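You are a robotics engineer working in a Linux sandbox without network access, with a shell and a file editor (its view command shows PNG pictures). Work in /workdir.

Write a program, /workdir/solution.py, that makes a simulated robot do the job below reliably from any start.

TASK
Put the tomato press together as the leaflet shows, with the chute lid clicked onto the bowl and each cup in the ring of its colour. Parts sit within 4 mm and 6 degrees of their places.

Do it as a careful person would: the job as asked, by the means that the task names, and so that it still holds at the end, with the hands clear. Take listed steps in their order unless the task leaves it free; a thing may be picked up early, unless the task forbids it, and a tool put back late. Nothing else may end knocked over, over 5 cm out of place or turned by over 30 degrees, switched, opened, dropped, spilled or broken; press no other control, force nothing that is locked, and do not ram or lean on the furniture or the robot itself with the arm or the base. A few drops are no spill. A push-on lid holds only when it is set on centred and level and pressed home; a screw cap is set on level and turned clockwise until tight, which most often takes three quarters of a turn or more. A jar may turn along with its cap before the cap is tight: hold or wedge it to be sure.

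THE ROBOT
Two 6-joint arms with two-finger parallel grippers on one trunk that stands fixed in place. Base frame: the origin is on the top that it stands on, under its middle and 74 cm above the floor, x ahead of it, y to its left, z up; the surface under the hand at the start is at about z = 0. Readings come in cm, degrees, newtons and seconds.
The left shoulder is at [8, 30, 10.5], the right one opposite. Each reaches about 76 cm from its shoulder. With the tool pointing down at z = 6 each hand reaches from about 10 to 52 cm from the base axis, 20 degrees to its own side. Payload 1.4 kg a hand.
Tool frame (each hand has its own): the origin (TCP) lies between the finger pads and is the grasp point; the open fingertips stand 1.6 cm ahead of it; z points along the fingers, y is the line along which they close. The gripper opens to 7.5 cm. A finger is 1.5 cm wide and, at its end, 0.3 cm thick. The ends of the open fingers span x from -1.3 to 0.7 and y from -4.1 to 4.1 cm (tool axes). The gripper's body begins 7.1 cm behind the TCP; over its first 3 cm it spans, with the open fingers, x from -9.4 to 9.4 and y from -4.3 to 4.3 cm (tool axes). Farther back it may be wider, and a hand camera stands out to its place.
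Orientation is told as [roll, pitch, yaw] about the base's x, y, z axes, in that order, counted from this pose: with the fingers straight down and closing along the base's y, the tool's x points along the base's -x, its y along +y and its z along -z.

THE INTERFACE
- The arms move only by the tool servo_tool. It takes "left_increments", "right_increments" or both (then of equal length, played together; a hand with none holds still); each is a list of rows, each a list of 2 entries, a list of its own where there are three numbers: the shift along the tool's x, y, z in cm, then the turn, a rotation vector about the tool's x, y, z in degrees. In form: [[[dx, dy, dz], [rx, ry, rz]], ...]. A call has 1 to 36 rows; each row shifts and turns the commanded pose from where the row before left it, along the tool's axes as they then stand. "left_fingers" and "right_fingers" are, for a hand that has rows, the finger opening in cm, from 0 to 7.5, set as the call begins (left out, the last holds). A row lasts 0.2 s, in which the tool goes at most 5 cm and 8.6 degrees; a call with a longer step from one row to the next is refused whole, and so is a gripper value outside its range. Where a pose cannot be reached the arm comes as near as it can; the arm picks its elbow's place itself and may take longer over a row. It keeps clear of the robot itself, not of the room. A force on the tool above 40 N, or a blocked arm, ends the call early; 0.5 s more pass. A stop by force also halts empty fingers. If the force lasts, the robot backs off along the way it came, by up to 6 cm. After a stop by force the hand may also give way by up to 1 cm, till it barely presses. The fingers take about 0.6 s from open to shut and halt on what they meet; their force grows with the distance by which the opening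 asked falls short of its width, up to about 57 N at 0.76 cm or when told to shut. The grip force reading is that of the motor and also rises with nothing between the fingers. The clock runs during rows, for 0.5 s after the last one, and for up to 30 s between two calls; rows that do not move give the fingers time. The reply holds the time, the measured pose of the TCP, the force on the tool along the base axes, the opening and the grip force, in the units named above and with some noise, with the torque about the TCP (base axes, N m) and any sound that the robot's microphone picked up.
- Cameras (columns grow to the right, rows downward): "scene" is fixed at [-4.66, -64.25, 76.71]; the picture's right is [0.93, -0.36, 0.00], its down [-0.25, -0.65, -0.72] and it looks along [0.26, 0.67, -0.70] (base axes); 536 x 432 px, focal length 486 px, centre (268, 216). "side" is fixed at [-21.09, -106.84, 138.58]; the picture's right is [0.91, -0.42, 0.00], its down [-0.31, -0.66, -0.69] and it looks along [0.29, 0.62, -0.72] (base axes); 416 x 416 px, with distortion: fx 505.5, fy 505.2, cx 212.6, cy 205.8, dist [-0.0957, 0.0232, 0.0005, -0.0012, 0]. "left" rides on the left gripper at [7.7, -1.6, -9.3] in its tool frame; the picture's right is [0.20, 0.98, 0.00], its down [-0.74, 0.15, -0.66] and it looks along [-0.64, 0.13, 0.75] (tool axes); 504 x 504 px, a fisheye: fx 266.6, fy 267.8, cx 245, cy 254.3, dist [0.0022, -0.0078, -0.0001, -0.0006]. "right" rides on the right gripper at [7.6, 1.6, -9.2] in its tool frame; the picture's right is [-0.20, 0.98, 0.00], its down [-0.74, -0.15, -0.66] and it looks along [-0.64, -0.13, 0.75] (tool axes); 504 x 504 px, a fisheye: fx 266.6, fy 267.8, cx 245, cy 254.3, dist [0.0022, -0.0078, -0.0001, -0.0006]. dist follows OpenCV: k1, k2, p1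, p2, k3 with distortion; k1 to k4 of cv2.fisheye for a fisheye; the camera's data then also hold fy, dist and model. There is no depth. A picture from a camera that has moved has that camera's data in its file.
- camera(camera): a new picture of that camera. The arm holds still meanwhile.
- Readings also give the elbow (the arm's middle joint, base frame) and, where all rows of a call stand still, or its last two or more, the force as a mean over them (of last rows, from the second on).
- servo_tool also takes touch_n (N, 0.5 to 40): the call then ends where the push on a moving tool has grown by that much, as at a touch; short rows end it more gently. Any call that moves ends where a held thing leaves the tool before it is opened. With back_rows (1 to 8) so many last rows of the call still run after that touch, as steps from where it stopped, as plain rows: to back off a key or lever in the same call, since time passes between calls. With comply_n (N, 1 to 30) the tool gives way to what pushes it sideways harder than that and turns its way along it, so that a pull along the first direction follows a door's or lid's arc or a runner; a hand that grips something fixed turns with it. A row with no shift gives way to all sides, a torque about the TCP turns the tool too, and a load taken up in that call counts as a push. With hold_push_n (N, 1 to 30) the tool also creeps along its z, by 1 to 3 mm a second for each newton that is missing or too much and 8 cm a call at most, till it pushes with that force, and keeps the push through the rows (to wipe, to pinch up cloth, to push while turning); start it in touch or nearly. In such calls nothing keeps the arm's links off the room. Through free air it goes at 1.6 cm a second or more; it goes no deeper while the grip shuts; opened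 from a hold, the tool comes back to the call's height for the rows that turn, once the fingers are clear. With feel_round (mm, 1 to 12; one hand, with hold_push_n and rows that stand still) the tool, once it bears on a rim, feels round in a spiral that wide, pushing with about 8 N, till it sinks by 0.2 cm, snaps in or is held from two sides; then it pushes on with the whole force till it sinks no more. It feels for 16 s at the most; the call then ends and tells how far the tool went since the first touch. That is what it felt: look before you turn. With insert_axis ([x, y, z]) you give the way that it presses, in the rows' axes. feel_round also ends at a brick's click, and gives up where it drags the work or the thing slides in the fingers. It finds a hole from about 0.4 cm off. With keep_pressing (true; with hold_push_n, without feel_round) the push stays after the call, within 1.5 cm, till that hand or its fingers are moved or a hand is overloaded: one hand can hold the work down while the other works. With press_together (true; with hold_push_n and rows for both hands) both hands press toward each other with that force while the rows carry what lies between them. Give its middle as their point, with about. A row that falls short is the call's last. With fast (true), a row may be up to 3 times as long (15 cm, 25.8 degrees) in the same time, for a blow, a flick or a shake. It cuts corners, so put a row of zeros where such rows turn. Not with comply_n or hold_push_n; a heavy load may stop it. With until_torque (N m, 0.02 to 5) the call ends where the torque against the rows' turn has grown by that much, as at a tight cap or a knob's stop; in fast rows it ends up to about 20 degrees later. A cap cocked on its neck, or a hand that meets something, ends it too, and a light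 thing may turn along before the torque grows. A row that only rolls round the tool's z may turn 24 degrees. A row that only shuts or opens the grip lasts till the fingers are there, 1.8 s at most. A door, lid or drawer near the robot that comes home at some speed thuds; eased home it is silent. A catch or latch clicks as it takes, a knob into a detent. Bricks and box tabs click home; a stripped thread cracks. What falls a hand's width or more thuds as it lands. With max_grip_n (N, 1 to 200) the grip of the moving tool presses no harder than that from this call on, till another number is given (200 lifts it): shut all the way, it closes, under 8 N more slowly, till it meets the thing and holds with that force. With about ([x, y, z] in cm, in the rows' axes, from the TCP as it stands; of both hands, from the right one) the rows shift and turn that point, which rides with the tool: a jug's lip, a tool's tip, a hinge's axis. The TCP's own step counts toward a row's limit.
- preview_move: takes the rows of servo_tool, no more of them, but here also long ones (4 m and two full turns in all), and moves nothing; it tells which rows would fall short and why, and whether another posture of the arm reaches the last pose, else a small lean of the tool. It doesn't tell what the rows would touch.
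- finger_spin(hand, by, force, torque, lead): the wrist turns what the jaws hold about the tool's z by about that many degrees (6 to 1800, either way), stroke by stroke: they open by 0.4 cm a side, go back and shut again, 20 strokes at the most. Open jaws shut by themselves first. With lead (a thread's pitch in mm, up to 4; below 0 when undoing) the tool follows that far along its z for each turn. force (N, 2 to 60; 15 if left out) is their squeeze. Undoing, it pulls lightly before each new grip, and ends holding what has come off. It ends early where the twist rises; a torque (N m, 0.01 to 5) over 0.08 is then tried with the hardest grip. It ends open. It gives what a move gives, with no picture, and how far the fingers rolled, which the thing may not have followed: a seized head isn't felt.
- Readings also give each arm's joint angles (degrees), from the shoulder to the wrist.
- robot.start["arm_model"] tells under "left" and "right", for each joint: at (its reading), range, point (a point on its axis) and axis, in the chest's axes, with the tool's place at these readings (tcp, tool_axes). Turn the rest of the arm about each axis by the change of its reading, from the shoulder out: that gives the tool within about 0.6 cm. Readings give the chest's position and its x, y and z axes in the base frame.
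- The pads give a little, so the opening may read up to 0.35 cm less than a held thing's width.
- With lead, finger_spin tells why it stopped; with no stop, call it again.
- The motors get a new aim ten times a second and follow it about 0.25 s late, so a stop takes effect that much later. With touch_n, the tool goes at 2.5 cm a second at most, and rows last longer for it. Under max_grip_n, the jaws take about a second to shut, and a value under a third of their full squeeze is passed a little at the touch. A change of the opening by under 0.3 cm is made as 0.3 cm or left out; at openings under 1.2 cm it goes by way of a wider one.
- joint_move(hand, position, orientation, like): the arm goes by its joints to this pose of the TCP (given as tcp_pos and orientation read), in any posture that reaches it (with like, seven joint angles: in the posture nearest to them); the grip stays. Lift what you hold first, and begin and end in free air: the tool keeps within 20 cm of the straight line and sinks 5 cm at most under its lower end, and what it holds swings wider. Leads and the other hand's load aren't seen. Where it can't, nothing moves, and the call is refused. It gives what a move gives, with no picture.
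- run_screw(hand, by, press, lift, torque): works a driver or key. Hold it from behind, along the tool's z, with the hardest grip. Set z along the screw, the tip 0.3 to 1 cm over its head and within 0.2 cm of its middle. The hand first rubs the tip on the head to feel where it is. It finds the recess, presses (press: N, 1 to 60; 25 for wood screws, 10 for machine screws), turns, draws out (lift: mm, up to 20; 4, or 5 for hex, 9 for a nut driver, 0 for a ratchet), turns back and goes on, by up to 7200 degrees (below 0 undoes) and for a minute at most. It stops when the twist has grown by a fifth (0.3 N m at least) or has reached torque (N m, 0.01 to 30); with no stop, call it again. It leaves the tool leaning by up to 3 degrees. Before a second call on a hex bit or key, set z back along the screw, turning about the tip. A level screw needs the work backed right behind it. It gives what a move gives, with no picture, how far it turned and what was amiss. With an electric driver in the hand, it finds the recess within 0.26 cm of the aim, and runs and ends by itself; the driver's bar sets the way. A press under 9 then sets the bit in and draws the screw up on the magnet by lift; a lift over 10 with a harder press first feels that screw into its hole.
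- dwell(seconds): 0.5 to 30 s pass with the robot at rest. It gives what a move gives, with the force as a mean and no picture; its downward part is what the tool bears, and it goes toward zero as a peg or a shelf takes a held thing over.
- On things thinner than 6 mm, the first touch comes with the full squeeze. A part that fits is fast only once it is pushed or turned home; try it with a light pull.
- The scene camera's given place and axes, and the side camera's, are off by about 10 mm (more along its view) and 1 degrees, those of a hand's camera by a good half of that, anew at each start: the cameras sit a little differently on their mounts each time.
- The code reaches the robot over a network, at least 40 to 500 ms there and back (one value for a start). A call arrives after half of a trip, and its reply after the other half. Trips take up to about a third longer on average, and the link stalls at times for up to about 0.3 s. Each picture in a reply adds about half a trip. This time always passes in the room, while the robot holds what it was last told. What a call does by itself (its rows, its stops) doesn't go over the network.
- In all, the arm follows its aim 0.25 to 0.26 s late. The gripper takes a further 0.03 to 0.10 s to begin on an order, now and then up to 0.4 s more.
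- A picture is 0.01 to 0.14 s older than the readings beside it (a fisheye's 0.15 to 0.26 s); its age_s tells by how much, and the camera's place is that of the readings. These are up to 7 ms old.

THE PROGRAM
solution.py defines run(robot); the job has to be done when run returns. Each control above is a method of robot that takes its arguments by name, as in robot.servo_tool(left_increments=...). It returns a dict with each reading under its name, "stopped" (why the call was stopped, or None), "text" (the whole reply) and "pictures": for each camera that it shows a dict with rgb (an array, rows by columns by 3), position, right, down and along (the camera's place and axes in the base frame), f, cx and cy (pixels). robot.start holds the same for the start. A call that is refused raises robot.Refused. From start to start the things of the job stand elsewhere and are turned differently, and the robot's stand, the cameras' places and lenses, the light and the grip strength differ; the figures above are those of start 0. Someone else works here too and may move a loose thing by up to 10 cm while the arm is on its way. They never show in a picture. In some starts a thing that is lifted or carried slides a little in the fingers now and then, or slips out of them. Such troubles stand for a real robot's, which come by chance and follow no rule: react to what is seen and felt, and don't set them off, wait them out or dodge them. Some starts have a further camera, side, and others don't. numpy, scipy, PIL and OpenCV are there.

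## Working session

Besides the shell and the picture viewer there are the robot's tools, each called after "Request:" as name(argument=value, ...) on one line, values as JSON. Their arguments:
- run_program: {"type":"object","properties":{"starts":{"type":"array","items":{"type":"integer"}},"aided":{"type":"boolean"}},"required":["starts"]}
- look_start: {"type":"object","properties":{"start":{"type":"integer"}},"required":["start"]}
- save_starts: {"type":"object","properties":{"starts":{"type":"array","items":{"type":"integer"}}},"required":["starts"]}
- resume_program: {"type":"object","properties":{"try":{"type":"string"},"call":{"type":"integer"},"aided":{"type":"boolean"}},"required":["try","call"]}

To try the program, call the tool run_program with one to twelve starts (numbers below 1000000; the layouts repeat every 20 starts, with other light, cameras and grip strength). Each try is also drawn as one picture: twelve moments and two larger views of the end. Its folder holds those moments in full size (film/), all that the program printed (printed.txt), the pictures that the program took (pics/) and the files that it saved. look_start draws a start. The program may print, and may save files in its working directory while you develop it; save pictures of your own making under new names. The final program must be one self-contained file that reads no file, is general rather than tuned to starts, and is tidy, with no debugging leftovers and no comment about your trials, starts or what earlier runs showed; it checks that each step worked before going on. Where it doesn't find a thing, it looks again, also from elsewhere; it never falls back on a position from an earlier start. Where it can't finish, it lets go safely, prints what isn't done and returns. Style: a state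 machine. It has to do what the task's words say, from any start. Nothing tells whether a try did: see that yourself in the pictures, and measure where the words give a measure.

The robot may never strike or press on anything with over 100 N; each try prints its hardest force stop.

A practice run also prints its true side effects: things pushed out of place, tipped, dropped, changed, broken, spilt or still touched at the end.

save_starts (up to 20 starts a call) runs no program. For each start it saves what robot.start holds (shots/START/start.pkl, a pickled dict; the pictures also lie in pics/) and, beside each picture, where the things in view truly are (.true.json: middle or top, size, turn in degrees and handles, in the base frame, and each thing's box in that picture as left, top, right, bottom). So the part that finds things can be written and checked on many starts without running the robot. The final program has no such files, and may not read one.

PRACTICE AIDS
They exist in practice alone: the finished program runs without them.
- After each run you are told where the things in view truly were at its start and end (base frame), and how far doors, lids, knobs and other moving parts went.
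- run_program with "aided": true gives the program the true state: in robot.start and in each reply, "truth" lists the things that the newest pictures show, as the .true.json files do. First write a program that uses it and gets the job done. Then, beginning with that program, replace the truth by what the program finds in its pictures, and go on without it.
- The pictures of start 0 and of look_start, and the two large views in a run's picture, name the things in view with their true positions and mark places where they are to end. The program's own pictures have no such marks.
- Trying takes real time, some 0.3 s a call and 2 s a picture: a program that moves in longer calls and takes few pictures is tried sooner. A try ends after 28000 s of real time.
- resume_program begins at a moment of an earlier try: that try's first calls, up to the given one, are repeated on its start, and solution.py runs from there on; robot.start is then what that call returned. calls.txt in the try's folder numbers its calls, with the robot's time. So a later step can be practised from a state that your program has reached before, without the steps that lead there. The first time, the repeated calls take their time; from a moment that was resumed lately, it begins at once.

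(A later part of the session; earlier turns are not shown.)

```bash
cd /workdir && cat dev/cfg.json && ls runs | tail -5 && cat runs/026_start3/log.txt | cut -c1-220 | head -120
```

```text
{"resume":"/workdir/runs/025_start3/state124_seek.pkl","until":"cage"}
025_start6
025_start7
025_start8
025_start9
026_start3
seek #124 seal 0s
    find seal {'fallen': True} False 
    move#125 l n11 err -0.06 0.08 -0.20 dq 0.6 F [2.1, 1.4, 4.0] w 5.23
  look31#126 l None green cup 0.71/85 d0.14 a0.2; red cup 0.79/73 d0.02 a0.1; base 0.79/247 d0.07 a0.1; bowl 0.71/143 d0.10 a0.4; funnel 0.75/59 d0.14 a0.0; lid 0.79/87 d0.04 a0.0; cage 0.80/219 d0.05 a0.1; pusher 0.77/5
     truth 11.77 -13.85 0.60 [0.0, 1.2] tilt 180 yaw -82.0 | est -0.02 0.04 11.01 yaw -109
    find seal {'fallen': True} True 23.94 6.00 0.70 tilt 179
    move#127 l n25 err -0.20 0.02 -0.11 dq 0.6 F [-2.1, 0.4, 1.5] w 5.23
  look32#128 l True seal 0.92/50 d0.60 a29.2; seal 0.85/103 d0.58 a1.8; red cup 0.95/130 d0.15 a0.6; base 0.81/113 d0.11 a0.1; bowl 0.69/14 d0.12 a0.3; lid 0.81/130 d0.14 a0.2
     truth 11.77 -13.85 0.60 [0.0, 1.2] tilt 180 yaw -82.0 | est 11.91 -13.75 0.45 yaw 123
    find seal {'fallen': True} True 23.73 6.25 1.08 tilt 179
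choose #128 seal 30s
  plan left tilt 14 drop 0.5 cost 11.1
turn_over #128 seal 30s
reach #128 seal aside 34s
    move#129 l n25 err -0.02 0.09 -0.17 dq 0.3 F [0.4, -0.9, 2.1] w 1.91
  look33#130 l True seal 0.87/102 d0.27 a30.0; seal 0.88/108 d0.13 a0.3; green cup 0.84/35 d0.11 a0.2; red cup 0.84/115 d0.10 a0.1; base 0.84/248 d0.10 a0.3; bowl 0.68/80 d0.03 a0.1; lid 0.76/54 d0.06 a0.1
     truth 11.77 -13.85 0.60 [0.0, 1.2] tilt 180 yaw -82.0 | est 11.86 -13.75 0.50 yaw -93
  plan left tilt 165 drop 0.0 cost 9.2
grasp #130 seal aside 50s
    move#131 l n4 err -0.07 0.06 -0.07 dq 0.4 F [-0.2, -0.2, 3.0] w 1.91
  look34#132 l True seal 0.87/101 d0.03 a0.2; green cup 0.83/28 d0.05 a0.1; red cup 0.82/109 d0.05 a0.1; base 0.81/226 d0.08 a0.2; bowl 0.73/54 d0.03 a0.1; lid 0.79/46 d0.04 a0.0
     truth 11.77 -13.85 0.60 [0.0, 1.2] tilt 180 yaw -82.0 | est 11.86 -13.76 0.51 yaw -93
    move#133 l n2 err -0.01 0.13 -0.06 dq 0.5 F [-0.3, -0.1, 3.2] w 1.91
    move#134 l n4 err -0.05 -0.04 0.02 dq 0.5 F [-0.2, 0.1, 1.5] w 1.91 push 0.0
    fingers 0.00 -> 0.82 57.7
    move#136 l n5 err -0.00 0.07 0.00 dq 0.8 F [0.3, 1.2, -3.3] w 0.82
  look35#137 l True seal 0.82/86 d0.12 a4.5; green cup 0.85/30 d0.02 a0.1; red cup 0.85/116 d0.08 a0.1; base 0.81/225 d0.08 a0.1; bowl 0.75/55 d0.02 a0.1; lid 0.73/37 d0.07 a0.1
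     inhand 0.06 -0.08 -0.09 -1.80 -3.85 0.02 | off seat -16.32 -23.81 -6.39 tilt 93.2 yaw -177.0
     truth 11.67 -13.94 2.70 [1.8, 3.5] tilt 175 yaw -82.0 | est 11.75 -13.76 2.55 yaw -93
carry #137 seal aside 67s
    move#138 l n34 err 0.22 -0.01 -0.10 dq 0.5 F [-0.7, -2.6, 2.5] w 0.78
  look36#139 l True seal 0.74/88 d0.10 a0.5
     inhand 0.00 -0.08 -0.04 -1.34 -3.96 0.04 | off seat 0.34 2.28 0.01 tilt 0.7 yaw -140.2
     truth 19.89 1.92 29.40 [26.4, 32.4] tilt 89 yaw -94.0 | est 19.77 2.36 29.28 yaw -93
  plan left tilt 165 drop 0.0 cost 9.2
choose #139 seal aside 85s
!! seal: no grip takes it from where it is to its seat
relay #139 seal 85s
reach #139 seal aside 93s
    move#140 r n27 err 0.16 -0.05 -0.18 dq 0.5 F [0.4, -0.6, 1.6] w 5.58
  look37#141 r True seal 0.76/98 d0.24 a1.3
     off seat -3.47 9.08 28.93 tilt 89.2 yaw -92.8
     truth 19.80 2.03 29.20 [26.2, 32.2] tilt 89 yaw -94.0 | est 19.73 2.33 29.25 yaw -93
  plan right tilt 30 drop 0.3 cost 8.5
grasp #141 seal aside 117s
    move#142 r n4 err 0.10 0.03 -0.16 dq 0.9 F [-3.7, -1.9, -2.5] w 5.58
  look38#143 r True seal 0.73/94 d0.15 a0.4
     off seat -3.48 9.09 28.91 tilt 89.2 yaw -92.9
     truth 19.80 2.03 29.20 [26.2, 32.1] tilt 89 yaw -95.0 | est 19.72 2.33 29.23 yaw -93
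    move#144 r n3 err -0.00 0.04 0.07 dq 0.1 F [-2.3, -1.4, -1.8] w 5.58
    move#145 r n4 err 0.03 -0.06 0.03 dq 0.3 F [-4.0, -2.5, -3.5] w 5.58 push 0.0
    fingers 4.00 -> 4.29 34.0
    ## servo_tool {'left_fingers': 1.5} stopped in row 1 (right hand): the held thing left the tool; the commanded pose is now the measured one
    fingers 1.50 -> 1.48 0.1
    move#149 l n12 err 0.04 -0.00 0.06 dq 0.3 F [-1.4, -2.0, 3.3] w 1.48 push 0.0
    move#151 l n47 err -0.06 -0.10 0.14 dq 0.5 F [1.7, 0.1, -3.8] w 1.48
    move#152 r n5 err -0.23 -0.33 -0.35 dq 1.0 F [-0.8, 0.5, -3.9] w 4.02
  look39#153 r True seal 0.90/69 d0.39 a19.0
     inhand -0.01 -0.26 -0.35 -18.64 3.91 -0.15 | off seat -3.37 8.73 30.74 tilt 105.5 yaw -97.7
     truth 19.58 1.75 30.70 [27.7, 33.6] tilt 104 yaw -80.0 | est 19.81 2.06 30.89 yaw -98
carry #153 seal aside 161s
    move#155 r n43 err -0.50 -0.59 -0.19 dq 1.0 F [0.9, -0.1, 2.8] w 4.02
  look40#156 r True seal 0.69/69 d0.12 a0.2; red cup 0.91/23 d0.15 a0.2; base 0.83/94 d0.08 a0.3; bowl 0.64/39 d0.11 a0.2; lid 0.88/137 d0.10 a0.2
     inhand 0.02 -0.29 -0.35 -18.92 3.11 -6.18 | off seat 0.59 -0.69 2.31 tilt 1.2 yaw 64.0
     truth 23.15 -7.43 3.20 [2.6, 3.8] tilt 0 yaw 7.0 | est 23.18 -7.32 3.19 yaw 64
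  plan right tilt 30 drop 0.5 cost 8.5
enter #156 seal aside 182s
    move#157 r n4 err -0.28 -0.13 -0.13 dq 0.5 F [-5.1, -0.6, -1.6] w 4.02
  look41#158 r True seal 0.78/69 d0.02 a0.3; red cup 0.95/22 d0.09 a0.1; base 0.70/64 d0.12 a0.2; bowl 0.64/39 d0.13 a0.0; lid 0.83/99 d0.10 a0.1
     inhand 0.03 -0.32 -0.33 -19.20 2.58 -8.84 | off seat 0.07 -0.48 1.26 tilt 0.6 yaw 67.7
     truth 22.56 -7.28 2.20 [1.5, 2.9] tilt 1 yaw 13.0 | est 22.65 -7.13 2.15 yaw 68
    move#159 r n3 err -0.00 -0.08 -0.06 dq 0.2 F [-5.7, -1.0, 0.0] w 4.02
    move#160 r n2 err -0.09 -0.02 -0.04 dq 0.3 F [-1.6, 0.0, -1.6] w 4.02
    move#161 r n2 err -0.01 -0.06 -0.02 dq 0.2 F [0.0, -0.2, -0.9] w 4.02
lower #161 seal aside 194s
    move#162 r n3 err -0.10 -0.01 -0.11 dq 0.1 F [-0.5, -0.8, 2.3] w 4.02 push 0
release #162 seal aside 196s
    fingers 5.24 -> 5.23 0.1
    move#164 r n4 err -0.02 0.01 0.04 dq 0.2 F [-0.3, -0.1, -2.7] w 5.23 push 0.0
check #164 seal aside 200s
  look42#165 r True seal 0.80/76 d0.20 a0.7; red cup 0.93/32 d0.12 a0.1; base 0.84/128 d0.07 a0.3; bowl 0.61/39 d0.09 a0.0; lid 0.85/112 d0.06 a0.1
     truth 22.48 -6.88 1.00 [0.4, 1.6] tilt 0 yaw 16.0 | est 22.51 -6.61 0.97 yaw 70
choose #165 seal 202s
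  plan left tilt 14 drop 0.5 cost 10.6
reach #165 seal 203s
    move#167 r n45 err 0.49 -0.76 0.79 dq 2.5 F [1.1, 1.5, -2.0] w 5.23
    move#169 l n52 err -0.19 0.02 -0.19 dq 0.3 F [0.2, 0.3, 3.1] w 5.5
  look43#170 l True seal 0.89/109 d0.33 a0.4; base 0.90/60 d0.18 a0.2; funnel 0.74/88 d0.13 a0.2; lid 0.76/125 d0.09 a0.1
     truth 22.48 -6.88 1.00 [0.4, 1.6] tilt 0 yaw 16.0 | est 22.66 -6.61 0.97 yaw 70
  plan left tilt 14 drop 0.5 cost 10.8
grasp #170 seal 228s
    move#171 l n4 err 0.05 0.05 -0.09 dq 0.3 F [0.9, 0.3, 2.5] w 5.5
  look44#172 l True seal 0.89/109 d0.07 a0.3; base 0.99/38 d0.09 a0.1; funnel 0.77/82 d0.06 a0.1; lid 0.76/111 d0.05 a0.0
     truth 22.48 -6.88 1.00 [0.4, 1.6] tilt 0 yaw 16.0 | est 22.68 -6.60 0.96 yaw 70
    move#173 l n2 err 0.01 -0.09 0.13 dq 0.2 F [1.3, 0.4, 2.9] w 5.5
    move#174 l n4 err 0.02 0.03 0.07 dq 0.1 F [0.7, -0.3, 3.6] w 5.5 push 0.0
    fingers 4.00 -> 4.02 0.7
    move#176 l n5 err -0.01 -0.01 0.07 dq 0.2 F [0.7, -0.8, -3.0] w 4.02
  look45#177 l True seal 0.79/103 d0.07 a1.4; base 0.99/38 d0.01 a0.0; funnel 0.77/64 d0.16 a0.2; lid 0.81/113 d0.05 a0.0
     inhand 0.01 0.01 -0.06 0.67 0.92 0.14 | off seat 22.70 -6.63 -8.07 tilt 1.4 yaw 70.4
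     truth 22.48 -6.98 3.00 [2.4, 3.6] tilt 0 yaw 16.0 | est 22.71 -6.62 2.93 yaw 70
carry #177 seal 247s
    move#178 l n25 err -0.07 -0.04 -0.00 dq 0.5 F [-1.0, -0.5, 1.2] w 4.02
  look46#179 l True seal 0.81/102 d0.05 a0.3; green cup 0.85/57 d0.21 a0.2; red cup 0.69/61 d0.20 a0.1; base 0.79/174 d0.09 a0.2; bowl 0.79/275 d0.06 a0.1
     inhand -0.00 0.01 -0.05 0.77 1.17 0.70 | off seat 0.23 -0.19 6.93 tilt 0.3 yaw 120.8
     truth 0.20 -0.21 18.10 [17.4, 18.7] tilt 1 yaw 65.0 | est 0.23 -0.19 17.93 yaw 121
  plan left tilt 14 drop 0.3 cost 10.8
enter #179 seal 260s
    move#180 l n3 err -0.08 -0.17 0.09 dq 0.4 F [5.1, -2.0, 4.0] w 4.02
    move#181 l n6 err 0.12 0.11 0.06 dq 0.2 F [5.0, -3.9, 2.8] w 4.29
  look47#182 l True seal 0.84/70 d0.08 a0.4; green cup 0.87/42 d0.16 a0.2; red cup 0.87/61 d0.11 a0.5; base 0.72/160 d0.10 a0.3; bowl 0.76/240 d0.09 a0.3; cage 0.78/231 d0.04 a0.1
     inhand -0.04 0.05 -0.01 0.54 0.92 0.47 | off seat -0.11 0.07 2.12 tilt 0.6 yaw 119.7
     truth -0.08 0.11 13.20 [12.6, 13.9] tilt 2 yaw 64.0 | est -0.11 0.06 13.12 yaw 120
    move#183 l n2 err -0.01 -0.11 -0.04 dq 0.2 F [-0.4, -0.5, 2.2] w 4.29
    move#184 l n2 err 0.03 -0.03 -0.01 dq 0.1 F [2.7, -1.5, 0.8] w 4.29
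lower #184 seal 277s
    move#185 l n5 err 0.01 -0.09 0.03 dq 0.3 F [5.1, -1.9, 1.8] w 4.29 push 0
release #185 seal 280s
    fingers 5.24 -> 5.26 0.0
    move#187 l n6 err -0.07 0.06 0.12 dq 0.5 F [-5.3, 2.3, -4.4] w 5.26 push 0.0
```

```bash
cd /workdir && wc -l src/*.py && cat src/j_job.py
```

```text
    97 src/a_geom.py
   258 src/b_shapes.py
   212 src/c_vision.py
    84 src/d_parts.py
    99 src/e_kin.py
   182 src/f_belief.py
   303 src/g_scene.py
   147 src/h_arm.py
   318 src/i_plan.py
   559 src/j_job.py
  2259 total
# ---------------------------------------------------------------- the job, as a state machine

LOOKOUTS = [(name, tucked(swing)) for name, swing in
            (("left", 15), ("right", 15), ("left", 60), ("right", 60), ("right", -35), ("left", -35))]
LOOKOUTS += [(name, np.array([swing, -2.0, 80, 84, 90, 0])) for name in SIDES for swing in (-20, 15, 50)]
MEETINGS = [pose(rot_x(90 * side), (40, 0, 27)) for side in SIDES.values()]
IN_HAND = sigmas(0.15, 0.15, 0.15, 2, 2, 2)
TURNED = sigmas(0, 0, 0, 0, 0, 15)
SET_DOWN = sigmas(0.15, 0.15, 0.3, 1.5, 1.5, 2)
JOSTLED = sigmas(0.04, 0.04, 0.01, 0.1, 0.1, 0.3)
MOVED_AT_MOST, CLOSE, NEAR, ALL_ROUND = 14, 21, 28, 60
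LIGHT_PUSH = 3
CLICK_PUSHES = (12, 17, 22, 27, 32)
FEELING = [(radius, 0) for radius in (0.1, 0.2, 0.3, 0.4)]
FEELING += [(0.15, sign * turn) for turn in (0.7, 1.4, 2.1, 2.8) for sign in (1, -1)]
TRIES_A_GRIP, PATIENCE = 4, 14


class Job:
    """Each state is a method that returns the next one."""

    def __init__(self, robot):
        self.robot, belief = robot, Belief()
        self.scene = Scene(belief)
        self.arms = {name: Arm(robot, name, belief) for name in SIDES}
        self.arm, self.view, self.plan, self.taken = self.arms["right"], None, None, None
        self.todo, self.done, self.undone = [], [], []
        self.lookouts, self.shunned, self.setbacks = list(LOOKOUTS), [], 0

    def run(self, state):
        while state is not None:
            try:
                state = state()
            except Stopped as why:
                state = self.setback(f"the arm was stopped: {why}", self.recover)

    # What the states share

    @property
    def step(self):
        return self.todo[0]

    @property
    def part(self):
        return self.scene.things[self.step.part]

    @property
    def hold(self):
        return self.plan.hold

    @property
    def holding(self):
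        return bool(self.todo) and self.part.holder is self.arm

    def setback(self, what, state):
        """Goes on with that state, unless this step has gone wrong too often."""
        print(f"{self.step.part}: {what}" if self.todo else what)
        self.setbacks += 1
        if self.setbacks > PATIENCE + 4:
            return self.report
        return self.give_up if self.setbacks == PATIENCE else state

    def other(self, arm):
        return next(other for other in self.arms.values() if other is not arm)

    def parked(self, arm):
        """The arm waits swung outward, and the more so where the things show that the table goes on."""
        edge = max(apply(t.world, t.points)[:, 1].dot(arm.side).max() for t in self.scene.known())
        return tucked(-80 if edge > 51 else -35)

    def room(self, arm, later=False):
        """What the arm has to keep clear of: the other one is parked, unless for now it holds a part out."""
        other = self.other(arm)
        return Room(self.scene, arm, other, None if self.scene.carries(other) and not later else self.parked(other))

    def plan_for(self, arm, step, near=None):
        return best_plan(self.room(arm), self.room(arm, later=True), step, self.shunned, near)

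    def take_arm(self, arm):
        """Parks the other arm unless it holds a part, and works on with this one."""
        self.arm = self.other(arm)
        if np.abs(self.arm.q - self.parked(self.arm)).max() > 3 and not self.scene.carries(self.arm):
            self.go(self.parked(self.arm))
        self.arm = arm

    def way_to(self, posture, width):
        room = Room(self.scene, self.arm, self.other(self.arm))
        return room.route(posture, width, 2.0) or room.route(posture, width, 1.0)

    def go(self, posture, opening=None):
        way = self.way_to(posture, max(self.arm.width, opening or 0))
        if way is None:
            raise Stopped("there is no clear way")
        self.arm.travel(way, fingers=opening)

    def lift(self):
        """Raises the hand a little, or from the seat until the part in it is clear of all round the seat."""
        nested = self.holding and norm(self.off_seat(self.step)[:2, 3]) < 2
        rise = max(hover_height(self.scene, self.step) - self.height(), 2) if nested else 2
        self.arm.glide(raised(self.arm.world, rise), free=not nested)

    def hand_over(self, given):
        """The hand that has held the part out by this plan lets go of it, draws back, and is parked."""
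        giver = given.arm
        giver.set_fingers(given.hold.width + 0.8)
        giver.weight = 0
        giver.glide(shift(*self.part.world[:3, :3] @ given.away * 6) @ giver.world, free=False)
        self.take_arm(self.arm)

    def look(self, watched=None, reach=NEAR):
        """Takes a picture and follows the things near the hand in it; tells whether the watched one is there."""
        scene, arm = self.scene, self.arm
        self.view, missed = arm.look(), []
        seen = None if watched is None else scene.follow(arm, self.view, watched, unsure=True)
        for thing in scene.known():
            near = norm((thing.world - arm.world)[:3, 3]) < reach and (thing.name not in TRAYS or reach > NEAR)
            if near and thing is not watched and scene.follow(arm, self.view, thing) is False:
                missed.append(thing)
        for thing in missed:
            if thing.astray and scene.follow(arm, self.view, thing, unsure=True):
                continue
            if thing.holder is None and thing.name not in TRAYS:
                scene.find(arm, self.view, thing, MOVED_AT_MOST)
        return seen

    def look_from(self, postures, watched=None, reach=ALL_ROUND):
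        """Looks from the first of these postures that is well clear of everything and has a clear way to it."""
        arm = self.arm
        roomy = self.room(arm).gaps(np.array(postures), arm.width).min(1) > 2
        ways = (self.way_to(posture, arm.width) for posture in itertools.compress(postures, roomy))
        if way := next(filter(None, ways), None):
            arm.travel(way)
        return self.look(watched, reach)

    def look_better(self, thing, others=()):
        """Looks at a thing from that posture, close by or among the others, which shows most of it."""
        arm, here, shown = self.arm, self.arm.q, []
        postures = np.array([*self.room(arm).detours(here, (-6, -3, 0, 5)), *others])
        for arm.q in postures:
            M, blockers = inv(arm.camera) @ thing.world, self.scene.blockers(arm, thing)
            shown.append(Outline(self.view, thing.solids, M, blockers).weight.sum())
        arm.q = here
        return self.look_from(postures[np.argsort(shown)[::-1]], thing, NEAR)

    def look_closely(self, thing):
        """Finds a flat thing anew from close above, where it shows how it lies."""
        middle = apply(thing.world, thing.middle)
        arm = min(self.arms.values(), key=lambda arm: norm(middle - arm.root[:3, 3]))
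        bearing = heading(middle - arm.root[:3, 3])
        postures = arm.posture_for(np.array([
            pose(rot_z(bearing + turn) @ rot_y(-tilt) @ TOOL_DOWN, middle) @ shift(0, 0, -back)
            for back in (7, 11, 16) for tilt in (5, 25) for turn in (0, -40, 40, -80, 80)]))
        self.take_arm(arm)
        self.look_better(thing, postures[leeway(postures) > 2])
        self.scene.find(arm, self.view, thing, fallen=True)

    def search(self, thing):
        """Looks for a thing in the last picture, from above, and from the lookouts; tells whether it was found."""
        scene, known = self.scene, thing.pose is not None
        if known and scene.find(self.arm, self.view, thing, MOVED_AT_MOST, fallen=True):
            return True
        lookouts = [(self.arm.name, facing(self.arm, thing))] if known else []
        lookouts += [(name, [posture]) for name, posture in LOOKOUTS if name == self.arm.name]
        lookouts += [(name, [posture]) for name, posture in LOOKOUTS if name != self.arm.name and not self.holding]
        for name, postures in lookouts:
            self.take_arm(self.arms[name])
            seen = self.look_from(postures, thing if known else None)
            if scene.find(self.arm, self.view, thing, fallen=True) or seen:
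                return True
        return False

    def cheapest(self, step, start=None):
        """The best plan of either arm that has a way to the part, as it stands or if it stood at start."""
        part, stands = self.part, (self.part.pose, self.part.holder)
        if start is not None:
            part.pose, part.holder = start, None
        plans = filter(None, (self.plan_for(arm, step) for arm in self.arms.values() if arm is not part.holder))
        best = next((plan for plan in sorted(plans, key=lambda plan: plan.cost) if self.room(plan.arm).route(
            plan.arm.posture_for(plan.before(part, STAND_OFF)), plan.hold.width + plan.hold.gape, 1.0)), None)
        part.pose, part.holder = stands
        return best

    def cheapest_of(self, steps, start=None):
        """The best plan, and its step, for any of some steps that are given with what they cost later on."""
        ways = [(cost + plan.cost, (plan, step)) for cost, step in steps if (plan := self.cheapest(step, start))]
        return min(ways, key=lambda way: way[0], default=(0, None))[1]

    def stopovers(self, places, tilt, turns):
        """Steps that leave the part at these places, tilted away from a shoulder or so many degrees off that way."""
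        poses = [(cost, shift(*place[:3, 3]), heading((place - arm.root)[:2, 3]) + turn)
                 for cost, place in places for turn in turns for arm in self.arms.values()]
        return [(cost, self.step.set_aside(self.scene.base, at @ self.part.resting(rot_z(turn) @ rot_y(tilt))))
                for cost, at, turn in poses]

    def by_way_of(self, way):
        """Goes on with this plan and its step before the present one, or gives up if there is none."""
        if not way:
            return self.give_up
        self.plan, step = way
        self.todo.insert(0, step)
        return self.reach

    def over_seat(self, height, x=0.0, y=0.0, turn=0.0):
        """The tool's pose that holds the part as it is to sit, at this height over its seat."""
        seat = seat_of(self.scene, self.step) @ spin(2, self.plan.turn + turn)
        return shift(x, y, height) @ seat @ inv(self.part.pose)

    def off_seat(self, step):
        """The pose of a step's part in the axes of its seat."""
        return inv(seat_of(self.scene, step)) @ self.scene.things[step.part].world

    def height(self):
        return self.part.world[2, 3] - seat_of(self.scene, self.step)[2, 3]

    def misfit(self, step):
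        """How far a step's part is off its seat, as a share of what is allowed."""
        off = self.off_seat(step)
        turn = abs(wrap(heading(off[:, 0]) * 360 / step.period)) * step.period / 360
        return max(norm(off[:2, 3]) / 0.4, abs(off[2, 3]) / 0.45, tilt_of(off) / 5, turn / 5.5)

    def clicked(self):
        return "snap" in self.arm.heard or "click" in self.arm.heard

    def disturbed(self):
        """The finished steps whose parts have been moved off their seats since."""
        parts = [self.scene.things[step.part] for step in self.done]
        return [step for step, part in zip(self.done, parts)
                if part.pose is None or self.scene.loose(part) and self.misfit(step) > 2]

    def still_there(self):
        """Takes a picture of the part where it stands, and finds its turn anew; tells whether it is there."""
        if self.part.features:
            self.scene.doubt(self.part, TURNED)
        return self.look(self.part)

    def still_held(self):
        """Takes a picture; tells whether it and the fingers' opening show the part in the hand.

        A soft ring is oval in the fingers, unless something in it holds them apart."""
        arm, part, hold = self.arm, self.part, self.hold
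        part.solids = part.shape
        if arm.width < hold.shut + 0.1 and hold.shut:
            part.squash(part.pose[1, :3])
        seen = self.look(part)
        if hold.shut:
            seen = seen is not False or self.scene.colour_shows(arm, self.view, part, inv(arm.mount) @ part.pose)
            return seen and norm((part.pose @ self.plan.grip)[:3, 3]) < 1.2
        return 0.3 * hold.width < arm.width < hold.width + 0.8

    def missing(self, what):
        """Goes on to seek the part."""
        self.part.holder, self.part.pose, self.part.astray = None, self.part.world, True
        return self.setback(what, self.seek)

    # The states

    def rise(self):
        """Both hands rise from the table."""
        for arm in self.arms.values():
            self.scene.fit_fingers(arm, View(self.robot.start["pictures"][arm.name]))
            tool, across = forward(arm.side, arm.q), rot_z(-arm.side * arm.q[0])[:, 1]
            lifted = pose(rot(-15 * across) @ tool[:3, :3], tool[:3, 3] + 7 * UP)
            arm.travel([inverse(arm.side, lifted), tucked(arm.q[0])])
            arm.align_aim(tucked(15))
        return self.survey

    def survey(self):
        """Looks over the table from one lookout after another, until every thing is found."""
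        scene, trays_too = self.scene, len(LOOKOUTS) - len(self.lookouts) < 4
        missing = [thing for thing in scene.things.values() if thing.pose is None]
        if not self.lookouts or not any(trays_too or thing.name not in TRAYS for thing in missing):
            return self.begin
        name, posture = self.lookouts.pop(0)
        self.arm = self.arms[name]
        if self.other(self.arm).q[0] > 30 or self.other(self.arm).q[1] > -20:
            self.other(self.arm).travel([tucked(15)])
        self.arm.travel([posture])
        self.view = self.arm.look()
        scene.fit_fingers(self.arm, self.view)
        for thing in scene.known():
            scene.follow(self.arm, self.view, thing)
        for thing in missing:
            scene.find(self.arm, self.view, thing)
        return self.survey

    def begin(self):
        """Lays the steps out for the base as it was found."""
        self.todo, self.lookouts = leaflet_steps(math.copysign(1, self.scene.red_side)), None
        if self.scene.base.pose is None:
            print("The base of the press was not found.")
            return self.report
        return self.choose

    def choose(self):
        """Picks the next step, and the arm and the grip for it."""
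        again = self.disturbed()
        self.done = [step for step in self.done if step not in again]
        self.todo = again + [step for step in self.todo if not step.aside]
        if self.todo and self.part.pose is None:
            self.part.astray = True
        if self.scene.astray():
            return self.seek
        if not self.todo:
            return self.finish
        if self.part.flat and tilt_of(self.part.world) > 120:
            return self.turn_over
        self.plan = self.cheapest(self.step)
        return self.reach if self.plan else self.setback("no grip takes it from where it is to its seat", self.relay)

    def seek(self):
        """Seeks the things that aren't where they were thought to be; with a part in the hand, only the base."""
        base = self.scene.base
        for thing in [base] if self.holding else self.scene.astray():
            if thing.astray and not self.search(thing):
                print(f"The {thing.name} was not found.")
                thing.astray = False
                if thing is not base:
                    thing.pose = thing.holder = None
                if thing is base or self.todo and thing is self.part:
                    return self.give_up
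            elif thing.flat and norm((thing.world - self.arm.camera)[:3, 3]) > CLOSE:
                self.look_closely(thing)
        return self.carry if self.holding else self.choose

    def relay(self):
        """Finds a pose on the table by way of which the part can get to its seat.

        A part that has fallen over may have to be let go leaning, or first be laid down another way round."""
        step, part, base = self.step, self.part, self.scene.base
        upright = tilt_of(part.world) < 35 or not part.lying_tilts()
        onward = [(plan.cost, place) for place in free_places(self.scene, part, 5)
                  if (plan := self.cheapest(step, place))]
        stands = [(cost, step.set_aside(base, place, step.period if upright else 10)) for cost, place in onward]
        way = self.cheapest_of(stands)
        if not way and not upright:
            leans = self.stopovers(onward[:3], part.safe_lean(), [0])
            lying = min(part.lying_tilts(), key=lambda tilt: abs(tilt - tilt_of(part.world)))
            way = self.cheapest_of(leans)
            for _, lay in self.stopovers(onward[:3], lying, [0, 50, -50, 100, -100]):
                if not way and (plan := self.cheapest(lay)) and self.cheapest_of(leans[:2], seat_of(self.scene, lay)):
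                    way = plan, lay
        return self.by_way_of(way)

    def turn_over(self):
        """A ring that lies on its head is turned over by passing it from hand to hand."""
        return self.by_way_of(self.cheapest_of([(0, self.step.offer(self.scene.base, at)) for at in MEETINGS]))

    def reach(self):
        """Goes to the part, and sees from close by whether the grip still suits it."""
        arm, part = self.plan.arm, self.part
        self.take_arm(arm)
        self.go(arm.posture_for(self.plan.before(part, STAND_OFF)), self.hold.width + self.hold.gape)
        seen = self.still_there()
        if seen is None:
            seen = self.look_better(part)
        if not seen:
            return self.missing("it isn't where it was")
        step = dataclasses.replace(self.step, holds=[self.hold])
        self.plan = self.plan_for(arm, step, arm.world)
        if self.plan is None:
            return self.setback("this hand can't take it as it stands", self.choose)
        way = gap(arm.world, self.plan.before(part, STAND_OFF))
        if norm(way[:3]) > 2.5 or norm(way[3:]) > 15:
            self.go(arm.posture_for(self.plan.before(part, STAND_OFF)))
        return self.grasp

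    def grasp(self):
        """Lowers the fingers over the part, shuts them and lifts it."""
        step, arm, part, plan, hold = self.step, self.arm, self.part, self.plan, self.hold
        arm.glide(plan.before(part, 1.2), speed=1)
        if self.still_there() is False:
            return self.missing("it isn't where it was")
        arm.settle(plan.before(part, 0.6), np.zeros(3), 0.15, tries=4)
        arm.glide(plan.on(part), free=False)
        if norm((arm.world - plan.on(part))[:3, 3]) > 0.9:
            arm.glide(plan.before(part, STAND_OFF), free=False)
            self.shunned.append(plan.grip)
            return self.setback("the fingers met it", self.reach)
        arm.settle(plan.on(part), np.zeros(3), 0.12, tries=2)
        arm.set_fingers(hold.shut)
        given, self.taken = self.taken if self.scene.carries(self.other(arm)) else None, plan
        self.scene.put(part, arm, part.world, IN_HAND)
        arm.weight, arm.weight_at = step.weight, apply(part.pose, part.middle)
        if given:
            self.hand_over(given)
        self.lift()
        arm.heard = ""
        if self.still_held():
            return self.carry
        self.shunned.append(plan.grip)
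        return self.lost

    def carry(self):
        """Takes the part to over its seat."""
        plan, planned = plan_as_held(self.room(self.arm), self.step, self.plan), self.part.pose
        if plan is None:
            return self.setback("as it is held, it can't be set on its seat", self.set_down)
        self.plan, seat = plan, seat_of(self.scene, self.step)
        self.go(self.arm.posture_for(self.over_seat(hover_height(self.scene, self.step))))
        if not self.still_held():
            return self.lost
        if self.step.offered:
            self.shunned = []
            return self.choose
        if self.scene.base.astray or norm((seat_of(self.scene, self.step) - seat)[:3, 3]) > 3:
            return self.setback("the base has been moved", self.seek)
        slid = gap(planned, self.part.pose)
        if norm(slid[:3]) > 0.8 or norm(slid[3:]) > 8:
            return self.setback("it slid in the fingers", self.carry)
        return self.enter

    def enter(self):
        """Brings the part to just over its narrow fit, looks once more, and centres it."""
        step, arm, foot = self.step, self.arm, self.part.pose[:3, 3]
        if self.height() > step.entry + 3.5:
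            arm.settle(self.over_seat(hover_height(self.scene, step) - 1), foot, 0.3)
        arm.glide(self.over_seat(step.entry + 0.8), speed=0.8)
        seat = seat_of(self.scene, step)
        if not self.still_held():
            return self.lost
        if self.scene.base.astray or norm((seat_of(self.scene, step) - seat)[:3, 3]) > 1.5:
            self.lift()
            return self.setback("the base has been moved", self.seek)
        arm.settle(self.over_seat(step.entry + 0.5), self.part.pose[:3, 3], 0.08)
        arm.heard = ""
        return self.lower

    def lower(self):
        """Lowers the part with a light push, first into its narrow fit and then down to its seat."""
        step, drop = self.step, self.plan.drop
        for goal in sorted({max(step.entry - 1.2, drop), drop}, reverse=True):
            for push in (0, LIGHT_PUSH):
                if self.height() > goal + (0.25 if push else 0.1):
                    self.arm.glide(self.over_seat(goal), speed=0.4, free=False, push=push)
            if self.height() > goal + 0.5:
                return self.feel
        return self.press if step.clicks else self.release

    def feel(self):
        """The part bears on a rim: under a light push it is led round and turned until it sinks."""
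        height = self.height()
        for radius, turn in FEELING:
            if turn and not self.step.play:
                break
            self.arm.glide(*(self.over_seat(height - 0.3, *rot_z(a)[:2, 0] * radius, turn * self.step.play)
                             for a in np.linspace(0, 360, 8)), free=False, push=LIGHT_PUSH)
            if self.height() < height - 0.3:
                self.scene.belief.turn(self.part, -(turn + 0.6 * np.sign(turn)) * self.step.play, 2)
                return self.lower
        return self.setback("it doesn't go onto its seat", self.recover)

    def press(self):
        """Pushes straight down, harder each time, until the part clicks."""
        arm, tool = self.arm, self.over_seat(0)
        for push in CLICK_PUSHES:
            if not self.clicked():
                arm.glide(tool, free=False, push=push)
        arm.glide(arm.world, free=False)
        return self.release if self.clicked() else self.setback("it didn't click", self.recover)

    def release(self):
        """Opens the fingers and draws them off the part."""
        step, arm, part, scene = self.step, self.arm, self.part, self.scene
        away, turn = part.world[:3, :3] @ self.plan.away, heading(self.off_seat(step)[:, 0])
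        rise = max(hover_height(scene, step) - self.height() - self.hold.depth - 3, 1)
        arm.set_fingers(self.hold.width + 0.8)
        arm.weight = 0
        scene.put(part, None if step.aside else scene.base, seat_of(scene, step) @ pose(rot_z(turn)), SET_DOWN)
        if 4 < tilt_of(part.world) < 35 and step.aside:
            scene.put(part, None, part.stood_up(), STANDING)
        scene.doubt(scene.things[step.host], JOSTLED)
        off = shift(*away * (self.hold.depth + 0.5)) @ arm.world
        with contextlib.suppress(Stopped):
            arm.glide(off, raised(off, rise), speed=0.8, free=False)
        return self.check

    def check(self):
        """Sees whether the part sits on its seat; a ring's edges are so like its seat's that its colour must show."""
        self.part.astray = self.part.flat
        if not (self.look(self.part) or self.look_better(self.part)):
            return self.missing("it isn't to be seen on its seat")
        if not self.step.aside:
            if not (self.clicked() if self.step.clicks else self.misfit(self.step) < 1):
                self.shunned.append(self.plan.grip)
                return self.setback("it doesn't sit right", self.choose)
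            self.done.append(self.step)
            self.setbacks = 0
        self.todo.pop(0)
        self.shunned = []
        return self.choose

    def lost(self):
        """The part is not in the fingers: it has fallen onto its seat, or onto the table."""
        part, arm = self.part, self.arm
        if norm(self.off_seat(self.step)[:2, 3]) < 1.5:
            return self.setback("it left the fingers over its seat", self.release)
        self.scene.put(part, None, part.stood_up(), STANDING)
        arm.weight = 0
        arm.set_fingers(self.hold.width + self.hold.gape)
        self.look()
        return self.missing("it isn't in the fingers")

    def set_down(self):
        """Finds a free place on which the part can be set down, upright or else as it is held."""
        part, places = self.part, free_places(self.scene, self.part, 8)
        if self.step.aside and len(self.todo) > 1:
            self.todo.pop(0)
        rests = [part.resting(R) for R in [rot_x(180)] * part.flat + [part.world[:3, :3]]]
        for place in places + [shift(*place[:3, 3]) @ rest for rest in rests for place in places]:
            aside = self.step.set_aside(self.scene.base, place)
            if plan_as_held(self.room(self.arm), aside, self.plan):
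                self.todo.insert(0, aside)
                return self.carry
        return self.report

    def recover(self):
        """The hand rises, looks, and takes the step up again; what keeps going wrong is tried with another grip."""
        with contextlib.suppress(Stopped):
            self.lift()
            self.arm.align_aim(self.arm.q)
        if self.lookouts is not None:
            return self.survey
        if not self.holding:
            self.look()
            self.shunned += [self.plan.grip] if self.plan else []
            return self.choose
        if not self.still_held():
            return self.lost
        if self.setbacks % TRIES_A_GRIP:
            return self.carry
        self.shunned.append(self.plan.grip)
        return self.set_down

    def give_up(self):
        """Leaves the rest undone; a part that is held is set down first."""
        if self.taken and self.scene.carries(self.taken.arm):
            self.plan = self.taken
            self.take_arm(self.plan.arm)
        state = self.set_down() if self.holding else self.finish
        kept = 1 if state == self.carry else 0
        self.todo, self.undone = self.todo[:kept], self.undone + self.todo[kept:]
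        return state

    def finish(self):
        """Both hands go clear, and a last look shows whether all is still in its place."""
        self.take_arm(self.arm)
        self.look_from(facing(self.arm, self.scene.base))
        if not self.undone and (self.scene.astray() or self.disturbed()):
            return self.setback("Something has been moved.", self.choose)
        return self.report

    def report(self):
        left = [step.part for step in self.undone + self.todo if not step.aside]
        print("Not put in place: " + ", ".join(left) + "." if left else "The press is put together.")


def run(robot):
    job = Job(robot)
    job.run(job.rise)
```

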